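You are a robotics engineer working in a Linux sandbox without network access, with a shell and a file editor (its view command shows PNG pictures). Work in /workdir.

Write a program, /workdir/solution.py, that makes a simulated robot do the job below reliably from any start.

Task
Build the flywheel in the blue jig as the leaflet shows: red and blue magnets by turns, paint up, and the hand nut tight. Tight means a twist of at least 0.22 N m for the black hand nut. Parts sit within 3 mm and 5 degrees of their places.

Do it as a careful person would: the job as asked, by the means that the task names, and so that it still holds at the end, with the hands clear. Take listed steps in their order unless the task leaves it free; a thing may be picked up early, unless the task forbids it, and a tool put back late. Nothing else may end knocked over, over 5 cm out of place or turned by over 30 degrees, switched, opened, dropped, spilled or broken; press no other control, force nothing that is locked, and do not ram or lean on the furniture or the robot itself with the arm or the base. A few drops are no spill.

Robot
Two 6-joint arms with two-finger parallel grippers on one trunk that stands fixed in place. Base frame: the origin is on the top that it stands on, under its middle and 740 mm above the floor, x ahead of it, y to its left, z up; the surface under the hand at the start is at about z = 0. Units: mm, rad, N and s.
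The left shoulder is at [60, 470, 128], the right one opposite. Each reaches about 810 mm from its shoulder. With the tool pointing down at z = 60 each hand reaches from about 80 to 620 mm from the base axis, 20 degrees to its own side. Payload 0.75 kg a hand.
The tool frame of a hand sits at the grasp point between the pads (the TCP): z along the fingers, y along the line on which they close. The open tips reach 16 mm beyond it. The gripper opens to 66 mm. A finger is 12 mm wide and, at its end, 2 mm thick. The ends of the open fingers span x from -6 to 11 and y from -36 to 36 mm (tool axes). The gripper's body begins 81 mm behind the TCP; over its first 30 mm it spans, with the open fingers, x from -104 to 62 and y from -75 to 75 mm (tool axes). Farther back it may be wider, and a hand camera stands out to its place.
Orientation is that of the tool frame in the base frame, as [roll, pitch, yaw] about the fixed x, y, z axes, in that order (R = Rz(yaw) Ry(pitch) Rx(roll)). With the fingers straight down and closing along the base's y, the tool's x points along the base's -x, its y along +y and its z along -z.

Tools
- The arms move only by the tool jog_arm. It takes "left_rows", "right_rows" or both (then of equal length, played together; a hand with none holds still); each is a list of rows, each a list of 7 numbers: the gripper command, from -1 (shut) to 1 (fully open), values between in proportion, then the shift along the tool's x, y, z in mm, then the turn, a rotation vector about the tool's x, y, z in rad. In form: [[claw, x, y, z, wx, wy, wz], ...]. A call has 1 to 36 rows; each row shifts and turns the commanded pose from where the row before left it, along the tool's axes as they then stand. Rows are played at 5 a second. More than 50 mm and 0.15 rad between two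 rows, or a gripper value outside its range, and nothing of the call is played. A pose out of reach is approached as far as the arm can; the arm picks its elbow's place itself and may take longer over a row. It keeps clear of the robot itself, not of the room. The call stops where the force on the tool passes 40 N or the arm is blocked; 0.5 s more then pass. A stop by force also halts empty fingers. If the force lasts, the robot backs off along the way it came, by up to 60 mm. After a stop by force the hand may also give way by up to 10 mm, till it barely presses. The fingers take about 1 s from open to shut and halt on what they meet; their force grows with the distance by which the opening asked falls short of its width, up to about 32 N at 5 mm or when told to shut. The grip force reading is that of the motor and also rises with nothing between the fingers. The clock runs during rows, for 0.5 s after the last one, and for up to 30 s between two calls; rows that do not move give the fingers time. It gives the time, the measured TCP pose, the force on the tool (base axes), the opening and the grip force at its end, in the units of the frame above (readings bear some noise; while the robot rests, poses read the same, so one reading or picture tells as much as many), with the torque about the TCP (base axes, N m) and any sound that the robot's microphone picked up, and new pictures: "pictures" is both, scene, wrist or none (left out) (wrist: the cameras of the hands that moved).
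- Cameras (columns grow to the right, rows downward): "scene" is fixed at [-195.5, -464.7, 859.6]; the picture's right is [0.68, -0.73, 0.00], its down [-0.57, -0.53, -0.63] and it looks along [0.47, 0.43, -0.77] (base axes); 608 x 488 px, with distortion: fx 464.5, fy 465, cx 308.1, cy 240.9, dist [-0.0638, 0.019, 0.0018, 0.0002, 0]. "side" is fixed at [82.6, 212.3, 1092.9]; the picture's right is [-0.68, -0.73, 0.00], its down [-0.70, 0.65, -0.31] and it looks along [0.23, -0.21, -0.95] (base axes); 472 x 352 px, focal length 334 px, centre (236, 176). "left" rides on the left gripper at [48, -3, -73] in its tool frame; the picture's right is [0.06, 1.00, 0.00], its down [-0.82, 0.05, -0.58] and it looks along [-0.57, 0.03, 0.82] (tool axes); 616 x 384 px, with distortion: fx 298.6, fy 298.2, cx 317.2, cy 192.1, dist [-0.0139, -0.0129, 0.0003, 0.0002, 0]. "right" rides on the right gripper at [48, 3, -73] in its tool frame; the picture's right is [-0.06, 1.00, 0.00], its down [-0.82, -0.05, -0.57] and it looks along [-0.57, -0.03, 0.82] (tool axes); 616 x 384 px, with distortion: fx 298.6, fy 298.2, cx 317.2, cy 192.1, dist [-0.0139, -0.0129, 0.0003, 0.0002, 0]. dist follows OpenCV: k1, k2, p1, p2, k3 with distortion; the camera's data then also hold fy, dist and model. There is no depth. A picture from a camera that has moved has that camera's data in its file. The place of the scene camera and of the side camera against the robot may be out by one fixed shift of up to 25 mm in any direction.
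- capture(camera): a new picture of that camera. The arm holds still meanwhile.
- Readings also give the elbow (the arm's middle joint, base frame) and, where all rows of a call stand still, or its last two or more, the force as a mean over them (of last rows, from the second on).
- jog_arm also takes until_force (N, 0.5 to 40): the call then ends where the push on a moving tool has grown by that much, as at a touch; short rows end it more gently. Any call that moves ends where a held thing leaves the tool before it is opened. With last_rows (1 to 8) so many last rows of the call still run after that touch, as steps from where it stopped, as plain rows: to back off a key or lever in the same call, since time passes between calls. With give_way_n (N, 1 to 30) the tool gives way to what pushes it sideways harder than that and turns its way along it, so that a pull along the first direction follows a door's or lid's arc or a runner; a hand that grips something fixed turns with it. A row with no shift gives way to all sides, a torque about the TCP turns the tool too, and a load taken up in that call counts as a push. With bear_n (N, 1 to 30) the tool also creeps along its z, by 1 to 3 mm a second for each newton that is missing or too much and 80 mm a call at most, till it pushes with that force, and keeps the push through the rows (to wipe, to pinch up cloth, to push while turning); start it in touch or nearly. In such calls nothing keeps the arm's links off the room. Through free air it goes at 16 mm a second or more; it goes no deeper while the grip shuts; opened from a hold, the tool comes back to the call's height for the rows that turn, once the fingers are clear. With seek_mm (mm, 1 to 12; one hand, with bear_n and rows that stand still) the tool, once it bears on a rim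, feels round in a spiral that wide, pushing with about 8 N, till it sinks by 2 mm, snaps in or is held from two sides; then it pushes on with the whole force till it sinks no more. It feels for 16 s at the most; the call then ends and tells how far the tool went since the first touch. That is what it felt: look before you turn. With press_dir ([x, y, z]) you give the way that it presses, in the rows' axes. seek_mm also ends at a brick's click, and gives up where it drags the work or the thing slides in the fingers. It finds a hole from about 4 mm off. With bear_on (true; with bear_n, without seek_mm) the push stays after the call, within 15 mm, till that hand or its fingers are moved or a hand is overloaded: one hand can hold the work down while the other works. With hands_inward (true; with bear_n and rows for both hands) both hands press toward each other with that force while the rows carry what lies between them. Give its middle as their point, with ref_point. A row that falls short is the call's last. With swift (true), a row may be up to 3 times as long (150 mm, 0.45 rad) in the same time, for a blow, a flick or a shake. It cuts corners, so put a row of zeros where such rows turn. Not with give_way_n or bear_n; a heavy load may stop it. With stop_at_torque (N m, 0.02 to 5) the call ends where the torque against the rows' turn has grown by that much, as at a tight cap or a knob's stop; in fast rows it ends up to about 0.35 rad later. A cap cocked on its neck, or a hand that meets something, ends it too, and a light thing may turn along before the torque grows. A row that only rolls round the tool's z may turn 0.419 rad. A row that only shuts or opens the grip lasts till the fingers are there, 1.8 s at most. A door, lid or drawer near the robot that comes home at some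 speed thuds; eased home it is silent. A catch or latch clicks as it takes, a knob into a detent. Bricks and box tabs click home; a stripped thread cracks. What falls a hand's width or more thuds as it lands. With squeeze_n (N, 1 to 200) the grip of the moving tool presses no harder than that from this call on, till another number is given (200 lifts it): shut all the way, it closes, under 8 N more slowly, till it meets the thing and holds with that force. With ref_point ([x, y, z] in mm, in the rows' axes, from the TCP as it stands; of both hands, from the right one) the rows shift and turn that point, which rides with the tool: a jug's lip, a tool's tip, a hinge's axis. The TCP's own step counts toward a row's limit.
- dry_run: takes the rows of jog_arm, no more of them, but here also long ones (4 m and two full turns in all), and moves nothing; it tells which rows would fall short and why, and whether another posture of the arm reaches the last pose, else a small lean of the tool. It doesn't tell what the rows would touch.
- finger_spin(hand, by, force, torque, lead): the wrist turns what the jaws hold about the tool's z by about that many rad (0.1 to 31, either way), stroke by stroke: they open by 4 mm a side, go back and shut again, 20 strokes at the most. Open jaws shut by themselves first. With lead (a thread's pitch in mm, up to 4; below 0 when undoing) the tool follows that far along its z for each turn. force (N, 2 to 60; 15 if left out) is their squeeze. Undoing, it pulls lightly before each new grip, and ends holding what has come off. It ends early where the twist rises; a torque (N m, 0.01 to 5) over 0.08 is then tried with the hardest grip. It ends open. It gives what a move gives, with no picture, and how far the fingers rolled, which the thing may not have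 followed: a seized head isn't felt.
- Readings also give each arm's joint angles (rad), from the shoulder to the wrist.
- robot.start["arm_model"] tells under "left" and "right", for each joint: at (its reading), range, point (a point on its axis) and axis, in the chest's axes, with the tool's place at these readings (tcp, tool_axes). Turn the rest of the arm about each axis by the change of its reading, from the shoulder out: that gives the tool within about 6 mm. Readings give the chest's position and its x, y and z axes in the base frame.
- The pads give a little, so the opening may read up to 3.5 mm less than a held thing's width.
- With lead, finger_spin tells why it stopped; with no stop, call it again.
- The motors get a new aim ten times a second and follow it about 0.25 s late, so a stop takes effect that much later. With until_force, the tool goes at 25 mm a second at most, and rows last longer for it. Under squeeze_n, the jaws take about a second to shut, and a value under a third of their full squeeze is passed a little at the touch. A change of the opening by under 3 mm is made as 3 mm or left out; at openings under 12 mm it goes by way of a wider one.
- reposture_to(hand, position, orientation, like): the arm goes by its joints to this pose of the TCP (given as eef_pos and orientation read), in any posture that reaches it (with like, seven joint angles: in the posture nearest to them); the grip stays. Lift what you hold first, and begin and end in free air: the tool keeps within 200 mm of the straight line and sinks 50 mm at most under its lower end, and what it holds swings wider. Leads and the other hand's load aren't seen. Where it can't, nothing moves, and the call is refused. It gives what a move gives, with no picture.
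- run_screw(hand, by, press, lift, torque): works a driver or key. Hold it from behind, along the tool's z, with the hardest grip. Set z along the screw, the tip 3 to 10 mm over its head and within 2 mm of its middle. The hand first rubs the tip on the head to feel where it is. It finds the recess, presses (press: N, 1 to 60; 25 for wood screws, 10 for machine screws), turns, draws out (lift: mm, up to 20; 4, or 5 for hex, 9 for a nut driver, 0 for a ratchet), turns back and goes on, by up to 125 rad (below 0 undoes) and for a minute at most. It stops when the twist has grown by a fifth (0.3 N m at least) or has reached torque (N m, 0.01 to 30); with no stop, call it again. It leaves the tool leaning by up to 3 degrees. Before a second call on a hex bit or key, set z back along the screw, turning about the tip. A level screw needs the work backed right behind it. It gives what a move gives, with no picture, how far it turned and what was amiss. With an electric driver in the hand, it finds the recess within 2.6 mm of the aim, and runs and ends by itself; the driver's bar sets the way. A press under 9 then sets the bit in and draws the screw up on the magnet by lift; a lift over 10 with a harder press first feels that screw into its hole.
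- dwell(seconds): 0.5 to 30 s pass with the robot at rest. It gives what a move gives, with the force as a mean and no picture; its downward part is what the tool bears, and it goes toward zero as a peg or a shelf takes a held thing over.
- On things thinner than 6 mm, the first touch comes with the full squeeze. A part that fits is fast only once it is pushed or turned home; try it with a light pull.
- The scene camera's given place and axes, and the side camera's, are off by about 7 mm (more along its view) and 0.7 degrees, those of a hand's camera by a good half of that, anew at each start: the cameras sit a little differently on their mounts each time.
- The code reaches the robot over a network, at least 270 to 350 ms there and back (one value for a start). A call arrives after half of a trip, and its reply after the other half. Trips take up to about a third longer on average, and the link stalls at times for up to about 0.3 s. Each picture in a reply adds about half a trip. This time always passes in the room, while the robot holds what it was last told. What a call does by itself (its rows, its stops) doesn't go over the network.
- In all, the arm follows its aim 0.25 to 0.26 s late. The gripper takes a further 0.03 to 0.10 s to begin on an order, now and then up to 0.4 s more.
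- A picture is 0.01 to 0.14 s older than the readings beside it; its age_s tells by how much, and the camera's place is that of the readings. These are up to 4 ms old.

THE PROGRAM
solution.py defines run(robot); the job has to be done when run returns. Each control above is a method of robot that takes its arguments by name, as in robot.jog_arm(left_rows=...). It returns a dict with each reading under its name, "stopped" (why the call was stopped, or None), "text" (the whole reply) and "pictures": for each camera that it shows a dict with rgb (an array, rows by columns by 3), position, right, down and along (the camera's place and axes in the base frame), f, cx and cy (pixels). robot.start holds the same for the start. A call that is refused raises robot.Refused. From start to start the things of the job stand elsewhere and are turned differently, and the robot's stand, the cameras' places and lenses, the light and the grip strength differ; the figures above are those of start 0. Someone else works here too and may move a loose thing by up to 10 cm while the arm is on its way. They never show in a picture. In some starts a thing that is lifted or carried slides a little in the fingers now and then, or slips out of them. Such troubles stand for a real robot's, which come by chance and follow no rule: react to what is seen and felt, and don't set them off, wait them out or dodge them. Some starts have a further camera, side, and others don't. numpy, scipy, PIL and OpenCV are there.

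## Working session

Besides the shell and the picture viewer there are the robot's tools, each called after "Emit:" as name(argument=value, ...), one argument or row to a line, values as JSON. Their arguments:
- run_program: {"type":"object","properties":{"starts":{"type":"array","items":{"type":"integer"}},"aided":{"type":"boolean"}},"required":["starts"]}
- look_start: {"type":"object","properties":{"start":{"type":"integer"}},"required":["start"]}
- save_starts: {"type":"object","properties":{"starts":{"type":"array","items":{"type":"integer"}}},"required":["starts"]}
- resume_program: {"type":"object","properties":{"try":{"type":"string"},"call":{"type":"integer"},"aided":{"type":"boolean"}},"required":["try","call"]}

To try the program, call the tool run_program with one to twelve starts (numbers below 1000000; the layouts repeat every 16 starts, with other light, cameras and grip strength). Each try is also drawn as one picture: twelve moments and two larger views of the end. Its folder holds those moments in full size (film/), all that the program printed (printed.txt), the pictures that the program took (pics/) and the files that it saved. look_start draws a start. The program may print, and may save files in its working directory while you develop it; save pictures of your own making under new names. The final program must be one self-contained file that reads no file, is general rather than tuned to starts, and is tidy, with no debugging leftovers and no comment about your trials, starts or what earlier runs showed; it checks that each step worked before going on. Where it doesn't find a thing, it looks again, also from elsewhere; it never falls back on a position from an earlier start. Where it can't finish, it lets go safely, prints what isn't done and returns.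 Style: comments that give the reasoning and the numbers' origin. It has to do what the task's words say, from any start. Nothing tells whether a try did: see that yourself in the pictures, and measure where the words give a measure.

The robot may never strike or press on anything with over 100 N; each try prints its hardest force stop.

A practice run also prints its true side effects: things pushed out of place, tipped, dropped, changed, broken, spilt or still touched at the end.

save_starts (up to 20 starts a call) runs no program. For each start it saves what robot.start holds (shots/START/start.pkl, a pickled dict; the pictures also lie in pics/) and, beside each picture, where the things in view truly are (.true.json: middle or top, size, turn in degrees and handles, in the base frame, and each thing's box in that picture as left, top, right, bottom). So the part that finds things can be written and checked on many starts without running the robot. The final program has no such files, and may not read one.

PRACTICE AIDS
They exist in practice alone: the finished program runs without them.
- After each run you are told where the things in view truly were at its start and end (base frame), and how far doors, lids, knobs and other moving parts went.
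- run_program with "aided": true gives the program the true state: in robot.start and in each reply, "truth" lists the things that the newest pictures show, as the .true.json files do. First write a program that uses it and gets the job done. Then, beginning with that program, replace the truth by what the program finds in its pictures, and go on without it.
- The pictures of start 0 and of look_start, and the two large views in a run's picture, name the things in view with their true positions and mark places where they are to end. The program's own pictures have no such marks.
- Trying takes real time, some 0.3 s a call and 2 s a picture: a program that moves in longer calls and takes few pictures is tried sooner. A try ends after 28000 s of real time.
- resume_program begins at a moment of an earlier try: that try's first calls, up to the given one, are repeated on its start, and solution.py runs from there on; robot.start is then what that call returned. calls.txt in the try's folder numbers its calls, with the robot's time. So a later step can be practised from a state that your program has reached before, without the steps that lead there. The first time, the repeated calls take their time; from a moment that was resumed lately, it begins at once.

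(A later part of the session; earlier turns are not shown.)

```bash
cd /workdir; for s in 195 196; do echo == $s; grep -E "TROUBLE|SEARCH|REVIEW|TAKE OUT|CRASH|STEP|truth" runs/025_start$s/out.txt | cut -c1-130 | head -90; done
```

```text
== 195
52 230 ~       truth flywheel hub [373.0, 117.0, 39.0] yaw -39.0 tilt 0
53 235 ~       truth flywheel hub [220.0, 9.0, 107.0] yaw -94.0 tilt 0
54 237 ~       truth flywheel hub [221.0, 9.0, 75.0] yaw -90.0 tilt 0
55 240 ~       truth flywheel hub [220.0, 9.0, 64.0] yaw -90.0 tilt 1
56 242 ~       truth flywheel hub [220.0, 9.0, 46.0] yaw -90.0 tilt 0
66 275 ~       truth steel rivet [86.0, -278.0, 11.0] yaw 173.0 tilt 2
67 277 ~       truth steel rivet [85.0, -279.0, 38.0] yaw 173.0 tilt 2
68 283 ~       truth steel rivet [221.0, 38.0, 70.0] yaw 173.0 tilt 1
69 285 ~       truth steel rivet [220.0, 37.0, 58.0] yaw 173.0 tilt 1
70 287 ~       truth steel rivet [220.0, 37.0, 47.0] yaw 172.0 tilt 0
71 289 ~       truth flywheel cup [220.0, 10.0, 47.0] yaw -90.0 tilt 0
71 289 ~       truth flywheel hub [220.0, 10.0, 46.0] yaw -90.0 tilt 0
71 289 ~       truth steel rivet [220.0, 37.0, 41.0] yaw 172.0 tilt 0
73 292 ~       truth steel rivet [221.0, 37.0, 33.0] yaw 163.0 tilt 0
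81 319 ~       truth steel rivet [71.0, -228.0, 11.0] yaw -101.0 tilt 1
82 321 ~       truth steel rivet [70.0, -230.0, 37.0] yaw -101.0 tilt 1
83 326 ~       truth steel rivet [222.0, -16.0, 69.0] yaw -101.0 tilt 1
84 328 ~       truth steel rivet [219.0, -16.0, 57.0] yaw -100.0 tilt 1
85 330 ~       truth flywheel hub [221.0, 10.0, 46.0] yaw -89.0 tilt 0
85 330 ~       truth steel rivet [221.0, -17.0, 45.0] yaw -101.0 tilt 1
86 332 ~       truth steel rivet [221.0, -17.0, 39.0] yaw -101.0 tilt 1
87 334 ~       truth steel rivet [220.0, -18.0, 39.0] yaw -101.0 tilt 0
88 335 ~       truth steel rivet [220.0, -17.0, 33.0] yaw -103.0 tilt 0
95 353 ~       truth steel rivet [121.0, -355.0, 11.0] yaw -66.0 tilt 1
96 355 ~       truth steel rivet [121.0, -357.0, 38.0] yaw -66.0 tilt 1
97 362 ~       truth steel rivet [244.0, 25.0, 71.0] yaw -120.0 tilt 1
98 365 ~       truth steel rivet [244.0, 24.0, 56.0] yaw -121.0 tilt 1
98 365 TROUBLE the rivet won't go in
100 368 ~       truth steel rivet [244.0, 23.0, 117.0] yaw -121.0 tilt 1
102 378 ~       truth steel rivet [247.0, 25.0, 97.0] yaw 37.0 tilt 8
103 380 ~       truth steel rivet [245.0, 25.0, 74.0] yaw 43.0 tilt 9
104 382 ~       truth steel rivet [247.0, 25.0, 62.0] yaw 43.0 tilt 9
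105 385 ~       truth steel rivet [245.0, 25.0, 52.0] yaw 44.0 tilt 9
106 386 ~       truth steel rivet [245.0, 25.0, 50.0] yaw 43.0 tilt 9
108 389 ~       truth steel rivet [242.0, 22.0, 48.0] yaw 45.0 tilt 32
113 409 ~       truth steel rivet [242.0, 23.0, 49.0] yaw 57.0 tilt 32
118 425 ~       truth steel rivet [241.0, 24.0, 48.0] yaw 63.0 tilt 36
119 427 ~       truth steel rivet [248.0, 41.0, 38.0] yaw -115.0 tilt 80
120 429 ~       truth steel rivet [251.0, 44.0, 38.0] yaw 3.0 tilt 80
122 436 TAKE OUT rivet
122 436 SEARCH rivet [214.54  10.41   0.  ] 120
130 482 TROUBLE the rivet can't be reached
138 512 ~       truth steel rivet [189.0, -101.0, 11.0] yaw 153.0 tilt 1
139 514 ~       truth steel rivet [188.0, -102.0, 38.0] yaw 153.0 tilt 1
140 520 ~       truth steel rivet [244.0, 25.0, 67.0] yaw 124.0 tilt 0
141 522 ~       truth steel rivet [245.0, 24.0, 55.0] yaw 124.0 tilt 1
142 524 ~       truth steel rivet [244.0, 23.0, 43.0] yaw 124.0 tilt 1
143 526 ~       truth steel rivet [244.0, 23.0, 38.0] yaw 124.0 tilt 1
145 529 ~       truth steel rivet [244.0, 24.0, 33.0] yaw 129.0 tilt 0
152 550 ~       truth steel rivet [320.0, -384.0, 11.0] yaw 50.0 tilt 2
153 552 ~       truth steel rivet [318.0, -384.0, 38.0] yaw 50.0 tilt 2
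154 561 ~       truth steel rivet [284.0, -105.0, 91.0] yaw -145.0 tilt 1
155 566 ~       truth steel rivet [198.0, -3.0, 68.0] yaw -85.0 tilt 1
156 568 ~       truth steel rivet [196.0, -3.0, 56.0] yaw -85.0 tilt 1
157 570 ~       truth steel rivet [197.0, -4.0, 45.0] yaw -85.0 tilt 0
158 572 ~       truth steel rivet [197.0, -4.0, 39.0] yaw -85.0 tilt 0
159 573 ~       truth steel rivet [197.0, -4.0, 38.0] yaw -85.0 tilt 0
160 575 ~       truth steel rivet [197.0, -4.0, 33.0] yaw -86.0 tilt 0
162 582 ~       truth steel rivet [244.0, 23.0, 33.0] yaw 129.0 tilt 0
167 604 ~       truth steel rivet [571.0, -220.0, 11.0] yaw -42.0 tilt 1
168 606 ~       truth steel rivet [570.0, -220.0, 37.0] yaw -42.0 tilt 1
169 615 ~       truth steel rivet [319.0, -110.0, 110.0] yaw 116.0 tilt 13
170 622 ~       truth steel rivet [197.0, 24.0, 67.0] yaw -132.0 tilt 0
171 624 ~       truth steel rivet [198.0, 23.0, 56.0] yaw -132.0 tilt 0
172 626 ~       truth steel rivet [197.0, 23.0, 44.0] yaw -132.0 tilt 2
173 628 ~       truth steel rivet [197.0, 22.0, 43.0] yaw -132.0 tilt 2
174 630 ~       truth steel rivet [197.0, 22.0, 44.0] yaw -132.0 tilt 2
175 631 ~       truth steel rivet [197.0, 23.0, 33.0] yaw -122.0 tilt 0
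180 656 TROUBLE the rivet can't be reached
183 670 TROUBLE the rivet can't be reached
184 673 SEARCH rivet [243.7   42.06  41.26] 120
198 748 TROUBLE the rivet can't be reached
202 767 TROUBLE the rivet can't be reached
206 786 TROUBLE the rivet can't be reached
207 789 SEARCH rivet [244.59  44.2   37.31] 120
226 884 SEARCH rivet [214.54  10.41   0.  ] 600
261 1082 SEARCH rivet [ 137.16 -134.07    8.24] 120
273 1146 SEARCH rivet [214.54  10.41   0.  ] 600
325 1402 SEARCH rivet [214.54  10.41   0.  ] 600
337 1459 TROUBLE the rivet can't be reached
340 1472 TROUBLE the rivet can't be reached
343 1486 TROUBLE the rivet can't be reached
344 1488 SEARCH rivet [244.39  43.87  38.05] 120
357 1553 TROUBLE the rivet can't be reached
360 1567 TROUBLE the rivet can't be reached
363 1579 TROUBLE the rivet can't be reached
364 1582 SEARCH rivet [245.33  43.3   37.25] 120
375 1634 SEARCH rivet [214.54  10.41   0.  ] 600
387 1698 SEARCH rivet [ 121.75 -164.83    9.15] 120
400 1755 SEARCH rivet [214.54  10.41   0.  ] 600
== 196
46 208 ~       truth flywheel hub [358.0, 158.0, 39.0] yaw -4.0 tilt 0
47 214 ~       truth flywheel hub [320.0, 10.0, 108.0] yaw -90.0 tilt 1
48 217 ~       truth flywheel hub [320.0, 10.0, 74.0] yaw -90.0 tilt 0
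49 219 ~       truth flywheel hub [320.0, 10.0, 62.0] yaw -90.0 tilt 1
50 221 ~       truth flywheel hub [320.0, 10.0, 46.0] yaw -90.0 tilt 0
59 247 ~       truth steel rivet [174.0, 52.0, 11.0] yaw -89.0 tilt 0
60 250 ~       truth steel rivet [174.0, 53.0, 39.0] yaw -89.0 tilt 1
61 258 ~       truth steel rivet [295.0, 40.0, 91.0] yaw 106.0 tilt 0
62 261 ~       truth steel rivet [321.0, 38.0, 70.0] yaw 77.0 tilt 1
63 263 ~       truth steel rivet [320.0, 38.0, 57.0] yaw 76.0 tilt 1
64 265 ~       truth steel rivet [320.0, 37.0, 43.0] yaw 76.0 tilt 0
66 268 ~       truth steel rivet [319.0, 36.0, 43.0] yaw 76.0 tilt 0
67 270 ~       truth steel rivet [320.0, 37.0, 33.0] yaw 71.0 tilt 0
75 299 ~       truth steel rivet [474.0, -293.0, 11.0] yaw 155.0 tilt 1
76 301 ~       truth steel rivet [474.0, -293.0, 39.0] yaw 155.0 tilt 1
77 306 ~       truth steel rivet [320.0, -15.0, 68.0] yaw -161.0 tilt 1
78 308 ~       truth steel rivet [319.0, -16.0, 54.0] yaw -160.0 tilt 1
79 310 ~       truth steel rivet [320.0, -16.0, 44.0] yaw -161.0 tilt 1
80 312 ~       truth steel rivet [320.0, -17.0, 38.0] yaw -161.0 tilt 1
81 313 ~       truth steel rivet [320.0, -18.0, 37.0] yaw -161.0 tilt 1
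82 314 ~       truth steel rivet [320.0, -17.0, 33.0] yaw -169.0 tilt 0
89 338 ~       truth steel rivet [285.0, -389.0, 11.0] yaw -160.0 tilt 2
90 340 ~       truth steel rivet [284.0, -389.0, 38.0] yaw -160.0 tilt 1
91 346 ~       truth steel rivet [345.0, 25.0, 68.0] yaw -174.0 tilt 1
92 348 ~       truth steel rivet [345.0, 25.0, 54.0] yaw -174.0 tilt 1
93 350 ~       truth steel rivet [343.0, 25.0, 44.0] yaw -174.0 tilt 0
93 350 ~       truth steel rivet [321.0, -17.0, 33.0] yaw -169.0 tilt 0
94 352 ~       truth steel rivet [343.0, 24.0, 42.0] yaw -174.0 tilt 1
95 353 ~       truth steel rivet [343.0, 24.0, 43.0] yaw -174.0 tilt 1
96 355 ~       truth steel rivet [344.0, 24.0, 33.0] yaw -173.0 tilt 0
100 374 ~       truth steel rivet [665.0, -397.0, 4.0] yaw -66.0 tilt 80
103 383 ~       truth steel rivet [542.0, -341.0, 11.0] yaw -112.0 tilt 4
104 385 ~       truth steel rivet [541.0, -342.0, 39.0] yaw -112.0 tilt 4
105 391 ~       truth steel rivet [296.0, -3.0, 68.0] yaw -97.0 tilt 1
106 393 ~       truth steel rivet [297.0, -4.0, 55.0] yaw -97.0 tilt 1
107 395 ~       truth steel rivet [297.0, -3.0, 45.0] yaw -97.0 tilt 0
108 396 ~       truth steel rivet [297.0, -4.0, 43.0] yaw -97.0 tilt 0
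109 398 ~       truth steel rivet [297.0, -4.0, 42.0] yaw -97.0 tilt 0
110 399 ~       truth steel rivet [297.0, -4.0, 33.0] yaw -108.0 tilt 0
113 411 SEARCH rivet [ 578.49 -373.68   11.  ] 120
126 467 ~       truth steel rivet [664.0, -397.0, 31.0] yaw -66.0 tilt 80
127 476 ~       truth steel rivet [126.0, -44.0, 23.0] yaw -35.0 tilt 3
129 479 ~       truth steel rivet [126.0, -43.0, 11.0] yaw -35.0 tilt 2
130 480 ~       truth steel rivet [126.0, -43.0, 11.0] yaw -35.0 tilt 1
131 482 ~       truth steel rivet [126.0, -43.0, 11.0] yaw -35.0 tilt 0
136 501 ~       truth steel rivet [125.0, -45.0, 39.0] yaw -35.0 tilt 0
137 508 ~       truth steel rivet [296.0, 25.0, 66.0] yaw 74.0 tilt 1
138 510 ~       truth steel rivet [297.0, 24.0, 55.0] yaw 74.0 tilt 0
139 513 ~       truth steel rivet [296.0, 24.0, 44.0] yaw 74.0 tilt 1
139 513 ~       truth steel rivet [297.0, -3.0, 33.0] yaw -108.0 tilt 0
140 515 ~       truth steel rivet [297.0, 23.0, 40.0] yaw 73.0 tilt 1
141 516 ~       truth steel rivet [297.0, 24.0, 43.0] yaw 73.0 tilt 1
142 518 ~       truth steel rivet [297.0, 24.0, 33.0] yaw 102.0 tilt 0
148 536 ~       truth steel rivet [268.0, -144.0, 16.0] yaw -160.0 tilt 1
149 538 ~       truth steel rivet [268.0, -145.0, 44.0] yaw -160.0 tilt 1
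150 545 ~       truth steel rivet [344.0, -2.0, 68.0] yaw 96.0 tilt 1
151 547 ~       truth steel rivet [344.0, -2.0, 57.0] yaw 96.0 tilt 1
152 549 ~       truth steel rivet [343.0, -2.0, 46.0] yaw 96.0 tilt 1
153 551 ~       truth steel rivet [344.0, -3.0, 40.0] yaw 95.0 tilt 1
154 553 ~       truth steel rivet [343.0, -3.0, 40.0] yaw 95.0 tilt 1
155 555 ~       truth steel rivet [344.0, -3.0, 33.0] yaw 102.0 tilt 0
163 580 ~       truth magnet cage [233.0, 429.0, 13.0] yaw -38.0 tilt 0
164 582 ~       truth magnet cage [231.0, 428.0, 41.0] yaw -38.0 tilt 0
165 588 ~       truth magnet cage [320.0, 9.0, 92.0] yaw -44.0 tilt 0
166 590 ~       truth magnet cage [321.0, 8.0, 83.0] yaw -44.0 tilt 1
167 593 ~       truth magnet cage [321.0, 9.0, 72.0] yaw -45.0 tilt 0
168 595 ~       truth magnet cage [321.0, 9.0, 61.0] yaw -45.0 tilt 0
169 597 ~       truth magnet cage [321.0, 9.0, 60.0] yaw -45.0 tilt 0
170 598 ~       truth magnet cage [321.0, 10.0, 47.0] yaw -45.0 tilt 0
178 620 ~       truth red magnet [350.0, -152.0, 17.0] yaw 0.0 tilt 0
179 622 ~       truth red magnet [350.0, -153.0, 46.0] yaw 0.0 tilt 0
180 629 ~       truth red magnet [319.0, -38.0, 90.0] yaw -91.0 tilt 0
181 631 ~       truth red magnet [321.0, -36.0, 82.0] yaw -91.0 tilt 1
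182 633 ~       truth red magnet [320.0, -36.0, 71.0] yaw -91.0 tilt 0
183 635 ~       truth red magnet [320.0, -37.0, 63.0] yaw -91.0 tilt 0
184 637 ~       truth red magnet [321.0, -37.0, 63.0] yaw -91.0 tilt 0
185 639 ~       truth red magnet [320.0, -37.0, 48.0] yaw -90.0 tilt 0
191 656 ~       truth red magnet [203.0, -68.0, 12.0] yaw 168.0 tilt 1
192 658 ~       truth red magnet [203.0, -69.0, 40.0] yaw 169.0 tilt 1
193 664 ~       truth red magnet [272.0, 11.0, 90.0] yaw 180.0 tilt 0
194 666 ~       truth red magnet [274.0, 10.0, 81.0] yaw -179.0 tilt 0
195 668 ~       truth red magnet [274.0, 9.0, 71.0] yaw -179.0 tilt 0
196 670 ~       truth red magnet [274.0, 10.0, 62.0] yaw -180.0 tilt 0
197 672 ~       truth red magnet [273.0, 9.0, 63.0] yaw -180.0 tilt 0
197 672 ~       truth red magnet [320.0, -38.0, 48.0] yaw -90.0 tilt 0
198 674 ~       truth red magnet [273.0, 10.0, 48.0] yaw 179.0 tilt 0
204 692 ~       truth red magnet [416.0, -146.0, 17.0] yaw -148.0 tilt 0
205 694 ~       truth red magnet [415.0, -146.0, 44.0] yaw -148.0 tilt 0
206 703 ~       truth red magnet [367.0, 10.0, 89.0] yaw 1.0 tilt 1
207 704 ~       truth red magnet [367.0, 11.0, 89.0] yaw 1.0 tilt 1
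```

```bash
cd /workdir; echo == 195; awk '$1>=95 && $1<=130' runs/025_start195/out.txt | cut -c1-190 | grep -v "   fit\|marks"; echo == 196; awk '$1>=207' runs/025_start196/out.txt | grep -E "TROUBLE|SEARCH|REVIEW|TAKE OUT|CRASH|STEP|truth" | cut -c1-130 | head -70
```

```text
== 195
95 353 ~       truth steel rivet [121.0, -355.0, 11.0] yaw -66.0 tilt 1
95 353    grip 9.4 of 11.0
96 355 ~       truth steel rivet [121.0, -357.0, 38.0] yaw -66.0 tilt 1
96 355 ~     move 6 miss [-0.2 -2.0 -1.2|-0.5 0.2 0.0] dq [-3.3  3.8  3.2 -1.5  2.  -2.7] way [ 0. -1. -1. -1.  1.  1.] w 9.4
96 355 ~     searched 0.77 20 vs 0.77 20 [-0.3 0.1 0.4|-0.4 0.1 -0.2]
96 355    feel 0.77 1.00 [-0.3 0.1 0.4|-0.4 0.1 -0.2] *
96 355    deliver ('cost 0.3', '(23.4 13.5 22.0 t0.0 h-30.0)')
97 362 ~       truth steel rivet [244.0, 25.0, 71.0] yaw -120.0 tilt 1
97 362 ~     move 29 miss [0.4 1.0 3.7|0.5 -0.5 0.3] dq [ 1.9 -6.6 -1.3 -4.7 -3.  -4.4] way [ 1.   0.1  1.  -1.  -1.  -1. ] w 9.5
97 362 ~     searched 0.73 16 vs 0.57 12 [-1.5 0.3 -1.1|0.1 -8.7 0.1]
97 362    feel 0.57 1.00 [0.1 -0.1 0.4|-0.5 0.6 -0.2] 
97 362    jig 0.73 0.63 [-0.2 0.1 -0.8|0.0 -0.1 0.0]
97 362    guide 0.85 0.81 [0.3 -0.4 0.2|-0.0 -0.0 0.4]
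97 362    over [0.6 1.1 38.0|0.7 0.4 0.3]
98 365 ~       truth steel rivet [244.0, 24.0, 56.0] yaw -121.0 tilt 1
98 365 ~     move 5 miss [0.5 -0.1 -0.4|0.1 -0.0 0.0] dq [-1.1 -0.8  2.6  0.3 -3.2 -1.7] way [ 1.  1.  1. -1. -1. -1.] w 9.5
98 365 ~     searched 0.87 19 vs 0.49 9 [-4.0 -0.1 3.5|0.6 -10.0 0.4]
98 365    feel 0.87 1.00 [-4.0 -0.1 3.5|0.6 -10.0 0.4] *
98 365    jig 0.71 0.60 [-0.2 -0.0 -0.9|0.0 -0.1 0.0]
98 365    guide 0.81 0.79 [0.3 -0.4 0.2|-0.0 0.0 0.3]
98 365    over [5.3 2.5 18.7|4.5 -9.0 0.0]
98 365 trouble: the rivet won't go in
98 365 TROUBLE the rivet won't go in
100 368 ~       truth steel rivet [244.0, 23.0, 117.0] yaw -121.0 tilt 1
100 368 ~     move 7 miss [-0.3 -0.7 2.1|-0.1 0.0 -0.4] dq [-0.1 -0.7 -5.7  0.9  8.1  7.5] way [ 0.  1. -1.  1.  1.  1.] w 9.5
101 370 ~     searched 0.74 18 vs 0.85 18 [2.2 0.1 0.1|-0.3 10.3 -0.1]
101 370    feel 0.85 1.00 [-0.2 -0.0 0.6|0.1 0.5 0.1] *
101 370    deliver ('cost 1.3', '(23.4 13.5 22.0 t0.0 h150.0)')
102 378 ~       truth steel rivet [247.0, 25.0, 97.0] yaw 37.0 tilt 8
103 380 ~       truth steel rivet [245.0, 25.0, 74.0] yaw 43.0 tilt 9
103 380 ~     move 44 miss [-0.3 1.1 1.9|0.4 0.0 0.0] dq [ 0.3 -2.4 -1.7  2.  -2.2  0.1] way [ 1.  1.  1. -1. -1.  1.] w 9.5
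103 380 ~     searched 0.70 14 vs 0.75 15 [0.1 -0.0 -0.6|0.2 -0.7 0.1]
103 380    feel 0.75 1.00 [-0.1 0.0 0.2|0.1 -0.3 0.1] 
103 380    jig 0.73 0.44 [0.2 0.3 0.4|-0.1 0.3 0.1]
103 380    guide 0.85 0.39 [0.2 -0.4 0.0|-0.0 -0.0 0.0]
103 380    over [-0.5 1.1 35.4|0.5 0.1 0.2]
104 382 ~       truth steel rivet [247.0, 25.0, 62.0] yaw 43.0 tilt 9
104 382 ~     move 4 miss [0.3 1.1 0.0|0.3 -0.1 -0.2] dq [ 0.5  1.5 -1.7 -2.2 -3.4  6.8] way [ 0.  1.  1. -1. -1.  1.] w 9.5
104 382    feel 0.81 1.00 [0.0 -0.0 -0.0|0.0 -0.0 0.0] 
104 382    jig 0.73 0.42 [0.0 0.5 0.3|-0.2 0.4 0.1]
104 382    guide 0.83 0.34 [0.2 -0.3 -0.1|-0.0 -0.0 0.4]
104 382    over [0.8 0.8 23.3|0.4 -0.1 -0.7]
105 385 ~       truth steel rivet [245.0, 25.0, 52.0] yaw 44.0 tilt 9
105 385 ~     move 5 miss [-0.6 0.5 0.7|0.2 0.2 0.2] dq [-0.3 -2.2  1.   4.8 -2.9 -4.6] way [ 0.  1.  1. -1. -1.  1.] w 9.5
105 385    feel 0.79 1.00 [0.1 -0.0 -0.3|0.0 0.3 0.0] 
105 385    depth 13.6 [1.0 -0.2 13.6|-0.4 -0.1 0.2]
105 385    room 5.1
106 386 ~       truth steel rivet [245.0, 25.0, 50.0] yaw 43.0 tilt 9
106 386 ~     move 3 miss [-0.6 0.5 1.3|0.2 -0.1 0.0] dq [ 1.8 -2.3  0.1 -1.4 -0.7  1.8] way [ 1.  1.  1. -1. -1.  1.] w 9.5
106 386    sink to 9.5
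106 386 ~     searched 0.74 15 vs 0.74 15 [0.6 -0.1 -0.9|0.3 1.7 0.2]
106 386    feel 0.74 1.00 [0.2 -0.0 -0.4|0.1 0.3 0.1] 
106 386    depth 11.2 [0.8 -0.3 11.2|-0.5 0.1 0.0]
107 388 ~     move 2 miss [0.0 0.1 0.0|0.1 -0.1 -0.0] dq [ 0.6 -0.4  1.2 -2.2 -1.8  2. ] way [0. 0. 0. 0. 0. 0.] w 9.5
108 389 ~       truth steel rivet [242.0, 22.0, 48.0] yaw 45.0 tilt 32
109 391 ~     move 6 miss [-0.8 -1.2 -2.1|-0.6 0.3 -0.0] dq [-0.1  4.1 -2.   4.4  9.3 -3.5] way [ 0. -1. -1.  1.  1. -1.] w 15.5
110 397 ~     move 23 miss [0.3 1.4 0.7|0.2 -0.2 0.3] dq [  1.3   4.3 -11.1  -1.4   2.8  -2.6] way [ 1.   1.   1.   0.4 -1.  -1. ] w 65.7
110 397    jig 0.76 0.85 [0.1 -0.2 -1.0|-0.2 -0.3 -0.2]
110 397    check seated 0.05 = 0.29 0.15, 1.00 [-0.1 -1.0 0.1|0.0 -0.0 0.4] proud 0.15 = 0.41 0.37 [-2.3 -0.4 13.4|-1.0 1.5 0.4]
111 406 ~     move 34 miss [0.1 0.8 1.7|0.0 -0.2 0.2] dq [ 1.4  1.5 -8.4 -2.8  5.8 -1. ] way [ 1.  1.  1. -1. -1.  1.] w 0.0
111 406    jig 0.75 0.56 [-0.4 -0.1 -0.6|-0.2 0.1 0.1]
112 408 ~     move 3 miss [0.7 1.1 1.4|0.1 -0.2 0.1] dq [ 0.3  2.  -8.3 -2.   3.6 -0.5] way [-1.  1.  1.  1. -1.  0.] w 0.0
113 409 ~       truth steel rivet [242.0, 23.0, 49.0] yaw 57.0 tilt 32
113 409 ~     move 4 miss [-1.0 3.6 8.8|1.2 -0.2 0.1] dq [  2.9 -11.6  -8.6   3.3  -1.    1. ] way [ 0.  1.  1.  1. -1.  1.] w 0.0
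113 409    pressed to 17.1 of 8.4
114 411 ~     move 6 miss [-0.1 -0.7 -1.1|-0.1 0.1 -0.0] dq [-0.5 -1.1  5.5  0.7 -2.5 -0.2] way [ 0. -1. -1.  0.  1.  0.] w 0.0
115 416 ~     move 18 miss [-0.3 0.2 1.7|0.2 0.1 0.1] dq [-0.3 -4.1  0.9  2.9 -1.3 -1.6] way [ 1.  1.  1. -1. -1.  1.] w 66.0
115 416    jig 0.56 0.71 [-0.3 0.2 -0.9|-0.0 -0.1 -0.1]
115 416    check seated 0.11 = 0.32 0.34, 1.00 [-0.2 -0.7 -0.1|0.1 -0.0 0.4] proud 0.19 = 0.48 0.40 [-2.1 -0.4 4.8|0.8 -0.1 0.4]
115 416    rising first
116 418 ~     move 4 miss [-0.5 -0.4 -1.5|-0.3 0.2 -0.1] dq [-0.2  3.7 -1.8  2.8  4.   0.1] way [ 0. -1. -1.  1.  1. -1.] w 66.0
117 423 ~     move 18 miss [1.3 0.6 2.2|0.4 -0.2 0.1] dq [-1.3 -3.9 -0.3 -1.4 -4.  -2. ] way [-1.  1.  1.  1. -1. -1.] w 0.0
117 423    jig 0.74 0.54 [-0.5 -0.2 -0.7|-0.1 0.0 0.1]
118 425 ~       truth steel rivet [241.0, 24.0, 48.0] yaw 63.0 tilt 36
118 425 ~     move 4 miss [-1.1 3.9 7.1|1.1 -0.3 0.3] dq [ 3.7 -7.9 -9.4  1.9 -2.5 -2.6] way [ 1.  1.  1.  1. -1.  1.] w 0.0
119 427 ~       truth steel rivet [248.0, 41.0, 38.0] yaw -115.0 tilt 80
119 427 ~     move 5 miss [2.3 0.6 1.5|0.3 -0.4 -0.4] dq [-1.9 -1.  -3.3 -4.8 -2.1  6.5] way [-1.  1.  1. -1. -1.  1.] w 0.0
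119 427    pressed to 1.2 of -0.2
120 429 ~       truth steel rivet [251.0, 44.0, 38.0] yaw 3.0 tilt 80
120 429 ~     move 3 miss [0.8 1.4 0.6|0.4 -0.1 -0.1] dq [-0.8  0.6 -3.   0.8 -4.   1.3] way [ 1.  1.  1.  1. -1. -1.] w 0.0
120 429    pressed to -3.0 of -3.5
121 431 ~     move 7 miss [0.6 -0.5 -1.3|-0.2 -0.2 0.0] dq [ 0.   0.6  3.2 -3.7 -2.2 -0.5] way [ 0. -1. -1.  0.  1.  0.] w 0.0
122 436 ~     move 22 miss [0.7 0.8 0.7|0.4 0.1 0.0] dq [-2.7 -0.4 -0.2  6.3 -4.9 -5.4] way [ 1. -1.  1.  1. -1. -1.] w 66.0
122 436    jig 0.73 0.82 [-0.0 0.2 -0.4|0.2 -0.0 -0.1]
122 436    check seated 0.02 = 0.28 0.07, 1.00 [0.5 -0.1 0.1|0.0 0.0 0.4] proud 0.13 = 0.36 0.37 [0.4 -0.4 19.9|-0.7 1.4 0.4]
122 436 TAKE OUT rivet
122 436 SEARCH rivet [214.54  10.41   0.  ] 120
124 441 ~     move 9 miss [-0.7 -0.3 -0.1|-0.3 0.2 0.1] dq [ 0.9  2.3 -3.4  1.   7.6 -0.5] way [-1. -1.  1. -1.  1.  1.] w 66.0
124 441 ~      overlap 0.09 gap -0.0
124 441 ~      overlap 0.41 gap -2.3
124 441 ~      overlap 0.18 gap -1.7
124 441 ~      overlap 0.00 gap -0.0
124 441 ~      overlap 0.00 gap -0.0
124 441 ~      overlap 0.00 gap -0.0
124 441 ~      overlap 0.00 gap -0.0
124 441 ~      overlap 0.00 gap -0.0
124 441 ~      overlap 0.00 gap -0.0
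124 441 ~      overlap 0.00 gap -0.0
124 441 ~      overlap 0.00 gap -0.0
124 441 ~      overlap 0.00 gap -0.0
124 441 ~      overlap 0.00 gap -0.0
124 441 ~      overlap 0.00 gap -0.0
124 441 ~      overlap 0.00 gap -0.0
124 441 ~      overlap 0.00 gap -0.0
124 441 ~      overlap 0.00 gap -0.0
124 441 ~      overlap 0.00 gap -0.0
124 441 ~      overlap 0.00 gap -0.0
124 441 ~      overlap 0.00 gap -0.0
124 441 ~      overlap 0.00 gap -0.0
124 441 ~      overlap 0.00 gap -0.0
124 441 ~      overlap 0.00 gap -0.0
124 441 ~      overlap 0.00 gap -0.0
124 441 ~      overlap 0.00 gap -0.0
124 441 ~      overlap 0.00 gap -0.0
124 441 ~      overlap 0.00 gap -0.0
124 441 ~      overlap 0.00 gap -0.0
124 441 ~      overlap 0.00 gap -0.0
124 441 ~      overlap 0.00 gap -0.0
124 441 ~      overlap 0.00 gap -0.0
124 441 ~      overlap 0.00 gap -0.6
124 441 ~      overlap 0.00 gap -0.7
124 441 ~      overlap 0.00 gap -0.6
124 441 ~      overlap 0.80 gap -0.0
124 441 ~      overlap 0.27 gap -1.3
124 441 ~      overlap 0.29 gap -2.4
124 441 ~      overlap 0.25 gap -0.5
124 441 ~      overlap 0.83 gap -14.0
124 441 ~      overlap 0.46 gap -2.5
124 441 ~      overlap 0.64 gap -1.7
124 441 ~      overlap 0.43 gap -1.6
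124 441 ~      overlap 0.36 gap -0.0
124 441 ~      overlap 1.00 gap -6.7
124 441 ~      overlap 0.96 gap -6.8
124 441 ~      overlap 0.82 gap -4.5
124 441 ~      overlap 0.00 gap -0.0
124 441 ~      overlap 0.00 gap -0.0
124 441 ~      overlap 0.00 gap -0.0
124 441 ~      overlap 0.00 gap -0.0
124 441 ~      overlap 0.00 gap -0.0
124 441 ~      overlap 0.18 gap -0.0
124 441 ~      overlap 0.00 gap -0.0
124 441 ~      overlap 0.00 gap -0.0
124 441 ~      overlap 0.00 gap -0.0
124 441 ~      overlap 0.00 gap -0.0
124 441 ~      overlap 0.00 gap -0.0
124 441 ~      overlap 0.30 gap -0.0
124 441 ~      overlap 0.00 gap 2.0
124 441 ~      overlap 0.16 gap -1.6
124 441 ~      overlap 0.00 gap 4.6
124 441 ~      overlap 0.03 gap -1.0
124 441 ~      overlap 0.00 gap -0.0
124 441 ~      overlap 0.00 gap 1.3
124 441 ~      overlap 0.00 gap 4.3
124 441 ~      overlap 0.27 gap -4.0
124 441 ~      overlap 0.00 gap -0.0
124 441 ~      overlap 0.02 gap -0.0
124 441 ~      overlap 0.00 gap -0.0
124 441 ~      overlap 0.40 gap -0.0
125 447 ~     move 8 miss [0.1 -0.0 1.4|-0.1 0.1 -0.3] dq [-0.5  0.4 -5.6  0.5  7.3  5.3] way [-1.  1. -1. -1.  1.  1.] w 66.0
125 447 ~      overlap 0.00 gap -0.0
125 447 ~      overlap 0.00 gap -0.0
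125 447 ~      overlap 0.00 gap -0.0
125 447 ~      overlap 0.00 gap -0.0
125 447 ~      overlap 0.00 gap -0.0
125 447 ~      overlap 0.00 gap -0.0
125 447 ~      overlap 0.00 gap -0.0
125 447 ~      overlap 0.00 gap -0.0
125 447 ~      overlap 0.00 gap -0.0
125 447 ~      overlap 0.00 gap -0.0
125 447 ~      overlap 0.00 gap -0.0
125 447 ~      overlap 0.00 gap -0.0
125 447 ~      overlap 0.00 gap -0.0
125 447 ~      overlap 0.00 gap -0.0
125 447 ~      overlap 0.00 gap -0.6
125 447 ~      overlap 0.00 gap -0.0
125 447 ~      overlap 0.00 gap -0.0
125 447 ~      overlap 0.00 gap -0.0
125 447 ~      overlap 0.00 gap -0.0
125 447 ~      overlap 0.00 gap -0.0
125 447 ~      overlap 0.00 gap -0.0
125 447 ~      overlap 0.00 gap -0.0
125 447 ~      overlap 0.00 gap -0.0
125 447 ~      overlap 0.00 gap -0.0
125 447 ~      overlap 0.00 gap -0.0
125 447 ~      overlap 0.43 gap -3.6
125 447 ~      overlap 0.22 gap -4.4
125 447 ~      overlap 0.00 gap -0.0
125 447 ~      overlap 0.05 gap -2.1
125 447 ~      overlap 0.07 gap -2.6
125 447 ~      overlap 0.06 gap -1.9
125 447 ~      overlap 0.00 gap -0.0
125 447 ~      overlap 0.00 gap -0.0
125 447 ~      overlap 0.00 gap -0.0
125 447 ~      overlap 0.00 gap -0.0
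125 447 ~      overlap 0.00 gap -0.0
125 447 ~      overlap 0.00 gap -0.0
125 447 ~      overlap 0.04 gap -0.0
125 447 ~      overlap 0.20 gap -1.2
125 447 ~      overlap 0.19 gap -1.7
125 447 ~      overlap 0.51 gap -0.0
125 447 ~      overlap 0.03 gap -0.0
125 447 ~      overlap 0.01 gap -0.5
125 447 ~      overlap 0.13 gap -1.7
125 447 ~      overlap 0.00 gap -0.0
125 447 ~      overlap 0.00 gap -0.0
125 447 ~      overlap 0.04 gap -1.7
125 447 ~      overlap 0.00 gap -0.0
125 447 ~      overlap 0.00 gap -0.0
125 447 ~      overlap 0.00 gap -0.0
125 447 ~      overlap 0.00 gap -0.0
125 447 ~      overlap 0.00 gap -0.0
125 447 ~      overlap 0.00 gap -0.0
125 447 ~      overlap 0.00 gap -0.0
125 447 ~      overlap 0.92 gap -4.7
125 447 ~      overlap 0.99 gap -6.8
125 447 ~      overlap 0.80 gap -4.5
125 447 ~      overlap 0.01 gap -0.0
125 447 ~      overlap 0.06 gap -0.0
125 447 ~      overlap 0.00 gap -0.0
125 447 ~      overlap 0.33 gap -0.0
125 447 ~      overlap 0.00 gap 4.6
125 447 ~      overlap 0.38 gap -1.9
125 447 ~      overlap 0.31 gap -1.7
125 447 ~      overlap 0.11 gap -3.2
125 447 ~      overlap 0.00 gap 2.0
125 447 ~      overlap 0.30 gap -1.3
125 447 ~      overlap 0.00 gap 2.0
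125 447 ~      overlap 0.73 gap -1.5
125 447   found rivet 0.62 (252.4 41.4 31.2 t62.0 h144.0)
126 455 ~     move 21 miss [-0.5 1.7 1.7|0.4 -0.2 0.1] dq [ 2.1 -0.2 -5.2 -0.8 -1.5  0.9] way [ 1.  1.  1. -1. -1. -1.] w 66.0
126 455 ~      overlap 0.04 gap -0.0
126 455 ~      overlap 0.04 gap -0.1
126 455 ~      overlap 0.00 gap -0.0
126 455 ~      overlap 0.00 gap -0.3
126 455 ~      overlap 0.00 gap 8.4
126 455 ~      overlap 0.00 gap 8.5
126 455 ~      overlap 0.27 gap -1.2
126 455 ~      overlap 0.46 gap -1.9
126 455 ~      overlap 0.29 gap -1.9
126 455 ~      overlap 0.39 gap -1.9
126 455 ~      overlap 0.57 gap -1.8
126 455 ~      overlap 0.23 gap -1.2
126 455 ~      overlap 0.00 gap -0.0
126 455 ~      overlap 0.02 gap -0.9
126 455 ~      overlap 0.00 gap 6.8
126 455 ~      overlap 0.00 gap 8.8
126 455 ~      overlap 0.00 gap 8.5
126 455 ~      overlap 0.00 gap 2.8
126 455 ~      overlap 0.00 gap 2.8
126 455 ~      overlap 0.13 gap -1.7
126 455 ~      overlap 0.21 gap -1.6
126 455 ~      overlap 0.00 gap -0.0
126 455 ~      overlap 0.00 gap 0.4
126 455 ~      overlap 0.00 gap 4.4
126 455 ~      overlap 0.00 gap 11.2
126 455 ~      overlap 0.00 gap 6.6
126 455 ~      overlap 0.00 gap 4.0
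126 455 ~      overlap 0.00 gap 4.0
126 455 ~      overlap 0.51 gap -0.2
126 455 ~      overlap 0.51 gap -0.2
126 455 ~      overlap 0.51 gap -0.0
126 455 ~      overlap 0.51 gap -0.0
126 455 ~      overlap 0.51 gap -0.6
126 455 ~      overlap 0.51 gap -0.4
126 455 ~      overlap 0.00 gap -0.0
126 455 ~      overlap 0.00 gap 0.3
126 455 ~      overlap 0.00 gap 10.4
126 455 ~      overlap 0.00 gap 10.6
126 455 ~      overlap 0.00 gap 10.6
126 455 ~      overlap 0.00 gap 10.6
126 455 ~      overlap 0.00 gap 11.1
126 455 ~      overlap 0.00 gap 11.0
126 455 ~      overlap 0.13 gap -1.7
126 455 ~      overlap 0.21 gap -1.6
126 455 ~      overlap 0.35 gap -1.7
126 455 ~      overlap 0.49 gap -1.9
126 455 ~      overlap 0.27 gap -2.0
126 455 ~      overlap 0.27 gap -2.0
126 455 ~      overlap 0.44 gap -1.9
126 455 ~      overlap 0.39 gap -1.8
126 455 ~      overlap 0.35 gap -1.7
126 455 ~      overlap 0.49 gap -1.9
126 455 ~      overlap 0.27 gap -2.0
126 455 ~      overlap 0.27 gap -2.0
126 455 ~      overlap 0.44 gap -1.9
126 455 ~      overlap 0.39 gap -1.8
127 463 ~     move 26 miss [-1.2 1.4 0.3|0.3 0.3 -0.1] dq [  0.4   3.7 -10.1   6.3   2.7   0.4] way [ 1.   1.   1.   0.4 -1.   1. ] w 66.0
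127 463 ~      overlap 0.00 gap -0.2
127 463 ~      overlap 0.00 gap -0.3
127 463 ~      overlap 0.00 gap 0.3
127 463 ~      overlap 0.00 gap -0.3
127 463 ~      overlap 0.01 gap -0.6
127 463 ~      overlap 0.00 gap -0.2
127 463 ~      overlap 0.06 gap -1.6
127 463 ~      overlap 0.00 gap -0.3
127 463 PART rivet 1.33 (252.7 37.5 35.9 t80.1 h137.0) None
128 470 ~     move 23 miss [-1.0 -0.2 -0.8|0.0 0.3 -0.0] dq [-1.3  0.6  2.1  0.6  2.7 -0.5] way [-1. -1.  1.  1.  1. -1.] w 66.0
129 475 ~     move 19 miss [-0.2 0.9 -1.0|0.2 -0.2 0.1] dq [-1.4 -0.7  4.3  4.3 -1.7 -4.5] way [-1.  1. -1. -1.  1. -1.] w 66.0
129 475 ~      overlap 0.04 gap -0.0
129 475 ~      overlap 0.04 gap -0.1
129 475 ~      overlap 0.00 gap -0.0
129 475 ~      overlap 0.00 gap 0.1
129 475 ~      overlap 0.31 gap -1.2
129 475 ~      overlap 0.46 gap -1.9
129 475 ~      overlap 0.64 gap -1.8
129 475 ~      overlap 0.48 gap -1.9
129 475 ~      overlap 0.42 gap -1.9
129 475 ~      overlap 0.31 gap -1.1
129 475 ~      overlap 0.01 gap -0.5
129 475 ~      overlap 0.01 gap -0.5
129 475 ~      overlap 0.13 gap -1.7
129 475 ~      overlap 0.14 gap -1.5
129 475 ~      overlap 0.00 gap -0.2
129 475 ~      overlap 0.00 gap -0.4
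129 475 ~      overlap 0.51 gap -1.1
129 475 ~      overlap 0.51 gap -1.1
129 475 ~      overlap 0.51 gap -1.6
129 475 ~      overlap 0.51 gap -1.1
129 475 ~      overlap 0.51 gap -0.2
129 475 ~      overlap 0.51 gap -0.5
129 475 ~      overlap 0.00 gap -0.3
129 475 ~      overlap 0.00 gap -0.1
129 475 ~      overlap 0.00 gap -0.4
129 475 ~      overlap 0.00 gap -0.4
129 475 ~      overlap 0.32 gap -1.8
129 475 ~      overlap 0.29 gap -1.6
129 475 ~      overlap 0.29 gap -1.6
129 475 ~      overlap 0.30 gap -2.0
129 475 ~      overlap 0.30 gap -2.0
129 475 ~      overlap 0.31 gap -1.8
129 475 ~      overlap 0.00 gap -0.4
129 475 ~      overlap 0.00 gap -0.3
130 482 ~     move 26 miss [-1.9 -2.1 -1.3|-0.3 0.2 0.1] dq [-2.7  5.5 -7.9 -5.6 -0.6 -4.2] way [-1.  1.  1. -1. -1. -1.] w 66.0
130 482 ~      overlap 0.00 gap -0.4
130 482 ~      overlap 0.00 gap -0.3
130 482 ~      overlap 0.00 gap 0.3
130 482 ~      overlap 0.12 gap -1.5
130 482 ~      overlap 0.01 gap -1.1
130 482 ~      overlap 0.01 gap -1.0
130 482 ~      overlap 0.00 gap -0.3
130 482 ~      overlap 0.13 gap -1.5
130 482 trouble: the rivet can't be reached
130 482 TROUBLE the rivet can't be reached
== 196
207 704 ~       truth red magnet [367.0, 11.0, 89.0] yaw 1.0 tilt 1
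208 706 ~       truth red magnet [368.0, 12.0, 80.0] yaw 1.0 tilt 0
209 708 ~       truth red magnet [368.0, 13.0, 71.0] yaw 1.0 tilt 1
210 710 ~       truth magnet cage [320.0, 10.0, 47.0] yaw -44.0 tilt 0
210 710 ~       truth red magnet [368.0, 11.0, 64.0] yaw 0.0 tilt 1
211 712 ~       truth red magnet [368.0, 11.0, 63.0] yaw 0.0 tilt 1
212 714 ~       truth red magnet [367.0, 11.0, 48.0] yaw 0.0 tilt 0
219 736 ~       truth red magnet [166.0, -139.0, 12.0] yaw 170.0 tilt 1
220 738 ~       truth red magnet [164.0, -139.0, 39.0] yaw 171.0 tilt 1
221 745 ~       truth red magnet [321.0, 57.0, 91.0] yaw 92.0 tilt 0
222 748 ~       truth red magnet [322.0, 57.0, 85.0] yaw 90.0 tilt 1
223 750 ~       truth red magnet [320.0, 58.0, 70.0] yaw 90.0 tilt 0
224 752 ~       truth red magnet [320.0, 57.0, 60.0] yaw 90.0 tilt 1
224 752 ~       truth red magnet [367.0, 10.0, 48.0] yaw 0.0 tilt 0
225 754 ~       truth steel rivet [319.0, 37.0, 33.0] yaw 72.0 tilt 0
225 754 ~       truth steel rivet [341.0, 23.0, 44.0] yaw -170.0 tilt 26
225 754 ~       truth steel rivet [340.0, -3.0, 43.0] yaw -30.0 tilt 80
225 754 ~       truth steel rivet [300.0, 20.0, 43.0] yaw -11.0 tilt 80
225 754 ~       truth steel rivet [294.0, 28.0, 43.0] yaw -42.0 tilt 80
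225 754 ~       truth steel rivet [296.0, -4.0, 33.0] yaw -5.0 tilt 0
225 754 ~       truth magnet cage [319.0, 10.0, 47.0] yaw -46.0 tilt 0
225 754 ~       truth red magnet [319.0, 57.0, 62.0] yaw 90.0 tilt 1
225 754 ~       truth red magnet [272.0, 11.0, 48.0] yaw -180.0 tilt 0
225 754 ~       truth red magnet [318.0, -37.0, 48.0] yaw -92.0 tilt 0
225 754 ~       truth red magnet [367.0, 9.0, 48.0] yaw -2.0 tilt 0
226 756 ~       truth steel rivet [341.0, 23.0, 44.0] yaw -170.0 tilt 27
226 756 ~       truth steel rivet [343.0, -5.0, 43.0] yaw -35.0 tilt 80
226 756 ~       truth steel rivet [301.0, 19.0, 43.0] yaw 1.0 tilt 80
226 756 ~       truth steel rivet [296.0, 28.0, 43.0] yaw -49.0 tilt 80
226 756 ~       truth red magnet [320.0, 57.0, 48.0] yaw 88.0 tilt 0
228 761 REVIEW rivet (-0.0 -27.0 22.0 t0.0 h45.0) 46 0.30
228 761 REVIEW rivet (23.4 13.5 22.0 t0.0 h-15.0) 30 0.31
240 797 TAKE OUT rivet
240 797 SEARCH rivet [322.85  12.47   0.  ] 120
257 889 ~       truth steel rivet [341.0, 23.0, 43.0] yaw -169.0 tilt 26
258 890 ~       truth steel rivet [343.0, 24.0, 33.0] yaw -170.0 tilt 0
258 890 ~       truth steel rivet [296.0, 27.0, 43.0] yaw -50.0 tilt 80
269 935 SEARCH rivet [322.85  12.47   0.  ] 600
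295 1088 TROUBLE the rivet can't be reached
298 1101 TROUBLE the rivet can't be reached
301 1113 TROUBLE the rivet can't be reached
302 1115 SEARCH rivet [305.57  20.6   42.42] 120
314 1185 TROUBLE the rivet can't be reached
318 1206 SEARCH rivet [348.24  -1.11  44.19] 120
330 1265 SEARCH rivet [322.85  12.47   0.  ] 600
357 1408 SEARCH rivet [586.03 285.82   4.78] 120
361 1421 SEARCH rivet [322.85  12.47   0.  ] 600
417 1694 SEARCH rivet [322.85  12.47   0.  ] 600
426 1742 SEARCH rivet [302.98  20.51  44.5 ] 120
438 1802 SEARCH rivet [322.85  12.47   0.  ] 600
469 1976 TROUBLE the rivet can't be reached
472 1991 TROUBLE the rivet can't be reached
475 2004 TROUBLE the rivet can't be reached
476 2006 SEARCH rivet [304.53  22.25  41.02] 120
486 2057 SEARCH rivet [322.85  12.47   0.  ] 600
513 2200 TROUBLE the rivet can't be reached
515 2207 SEARCH rivet [301.13  36.79  47.72] 120
526 2266 SEARCH rivet [322.85  12.47   0.  ] 600
```

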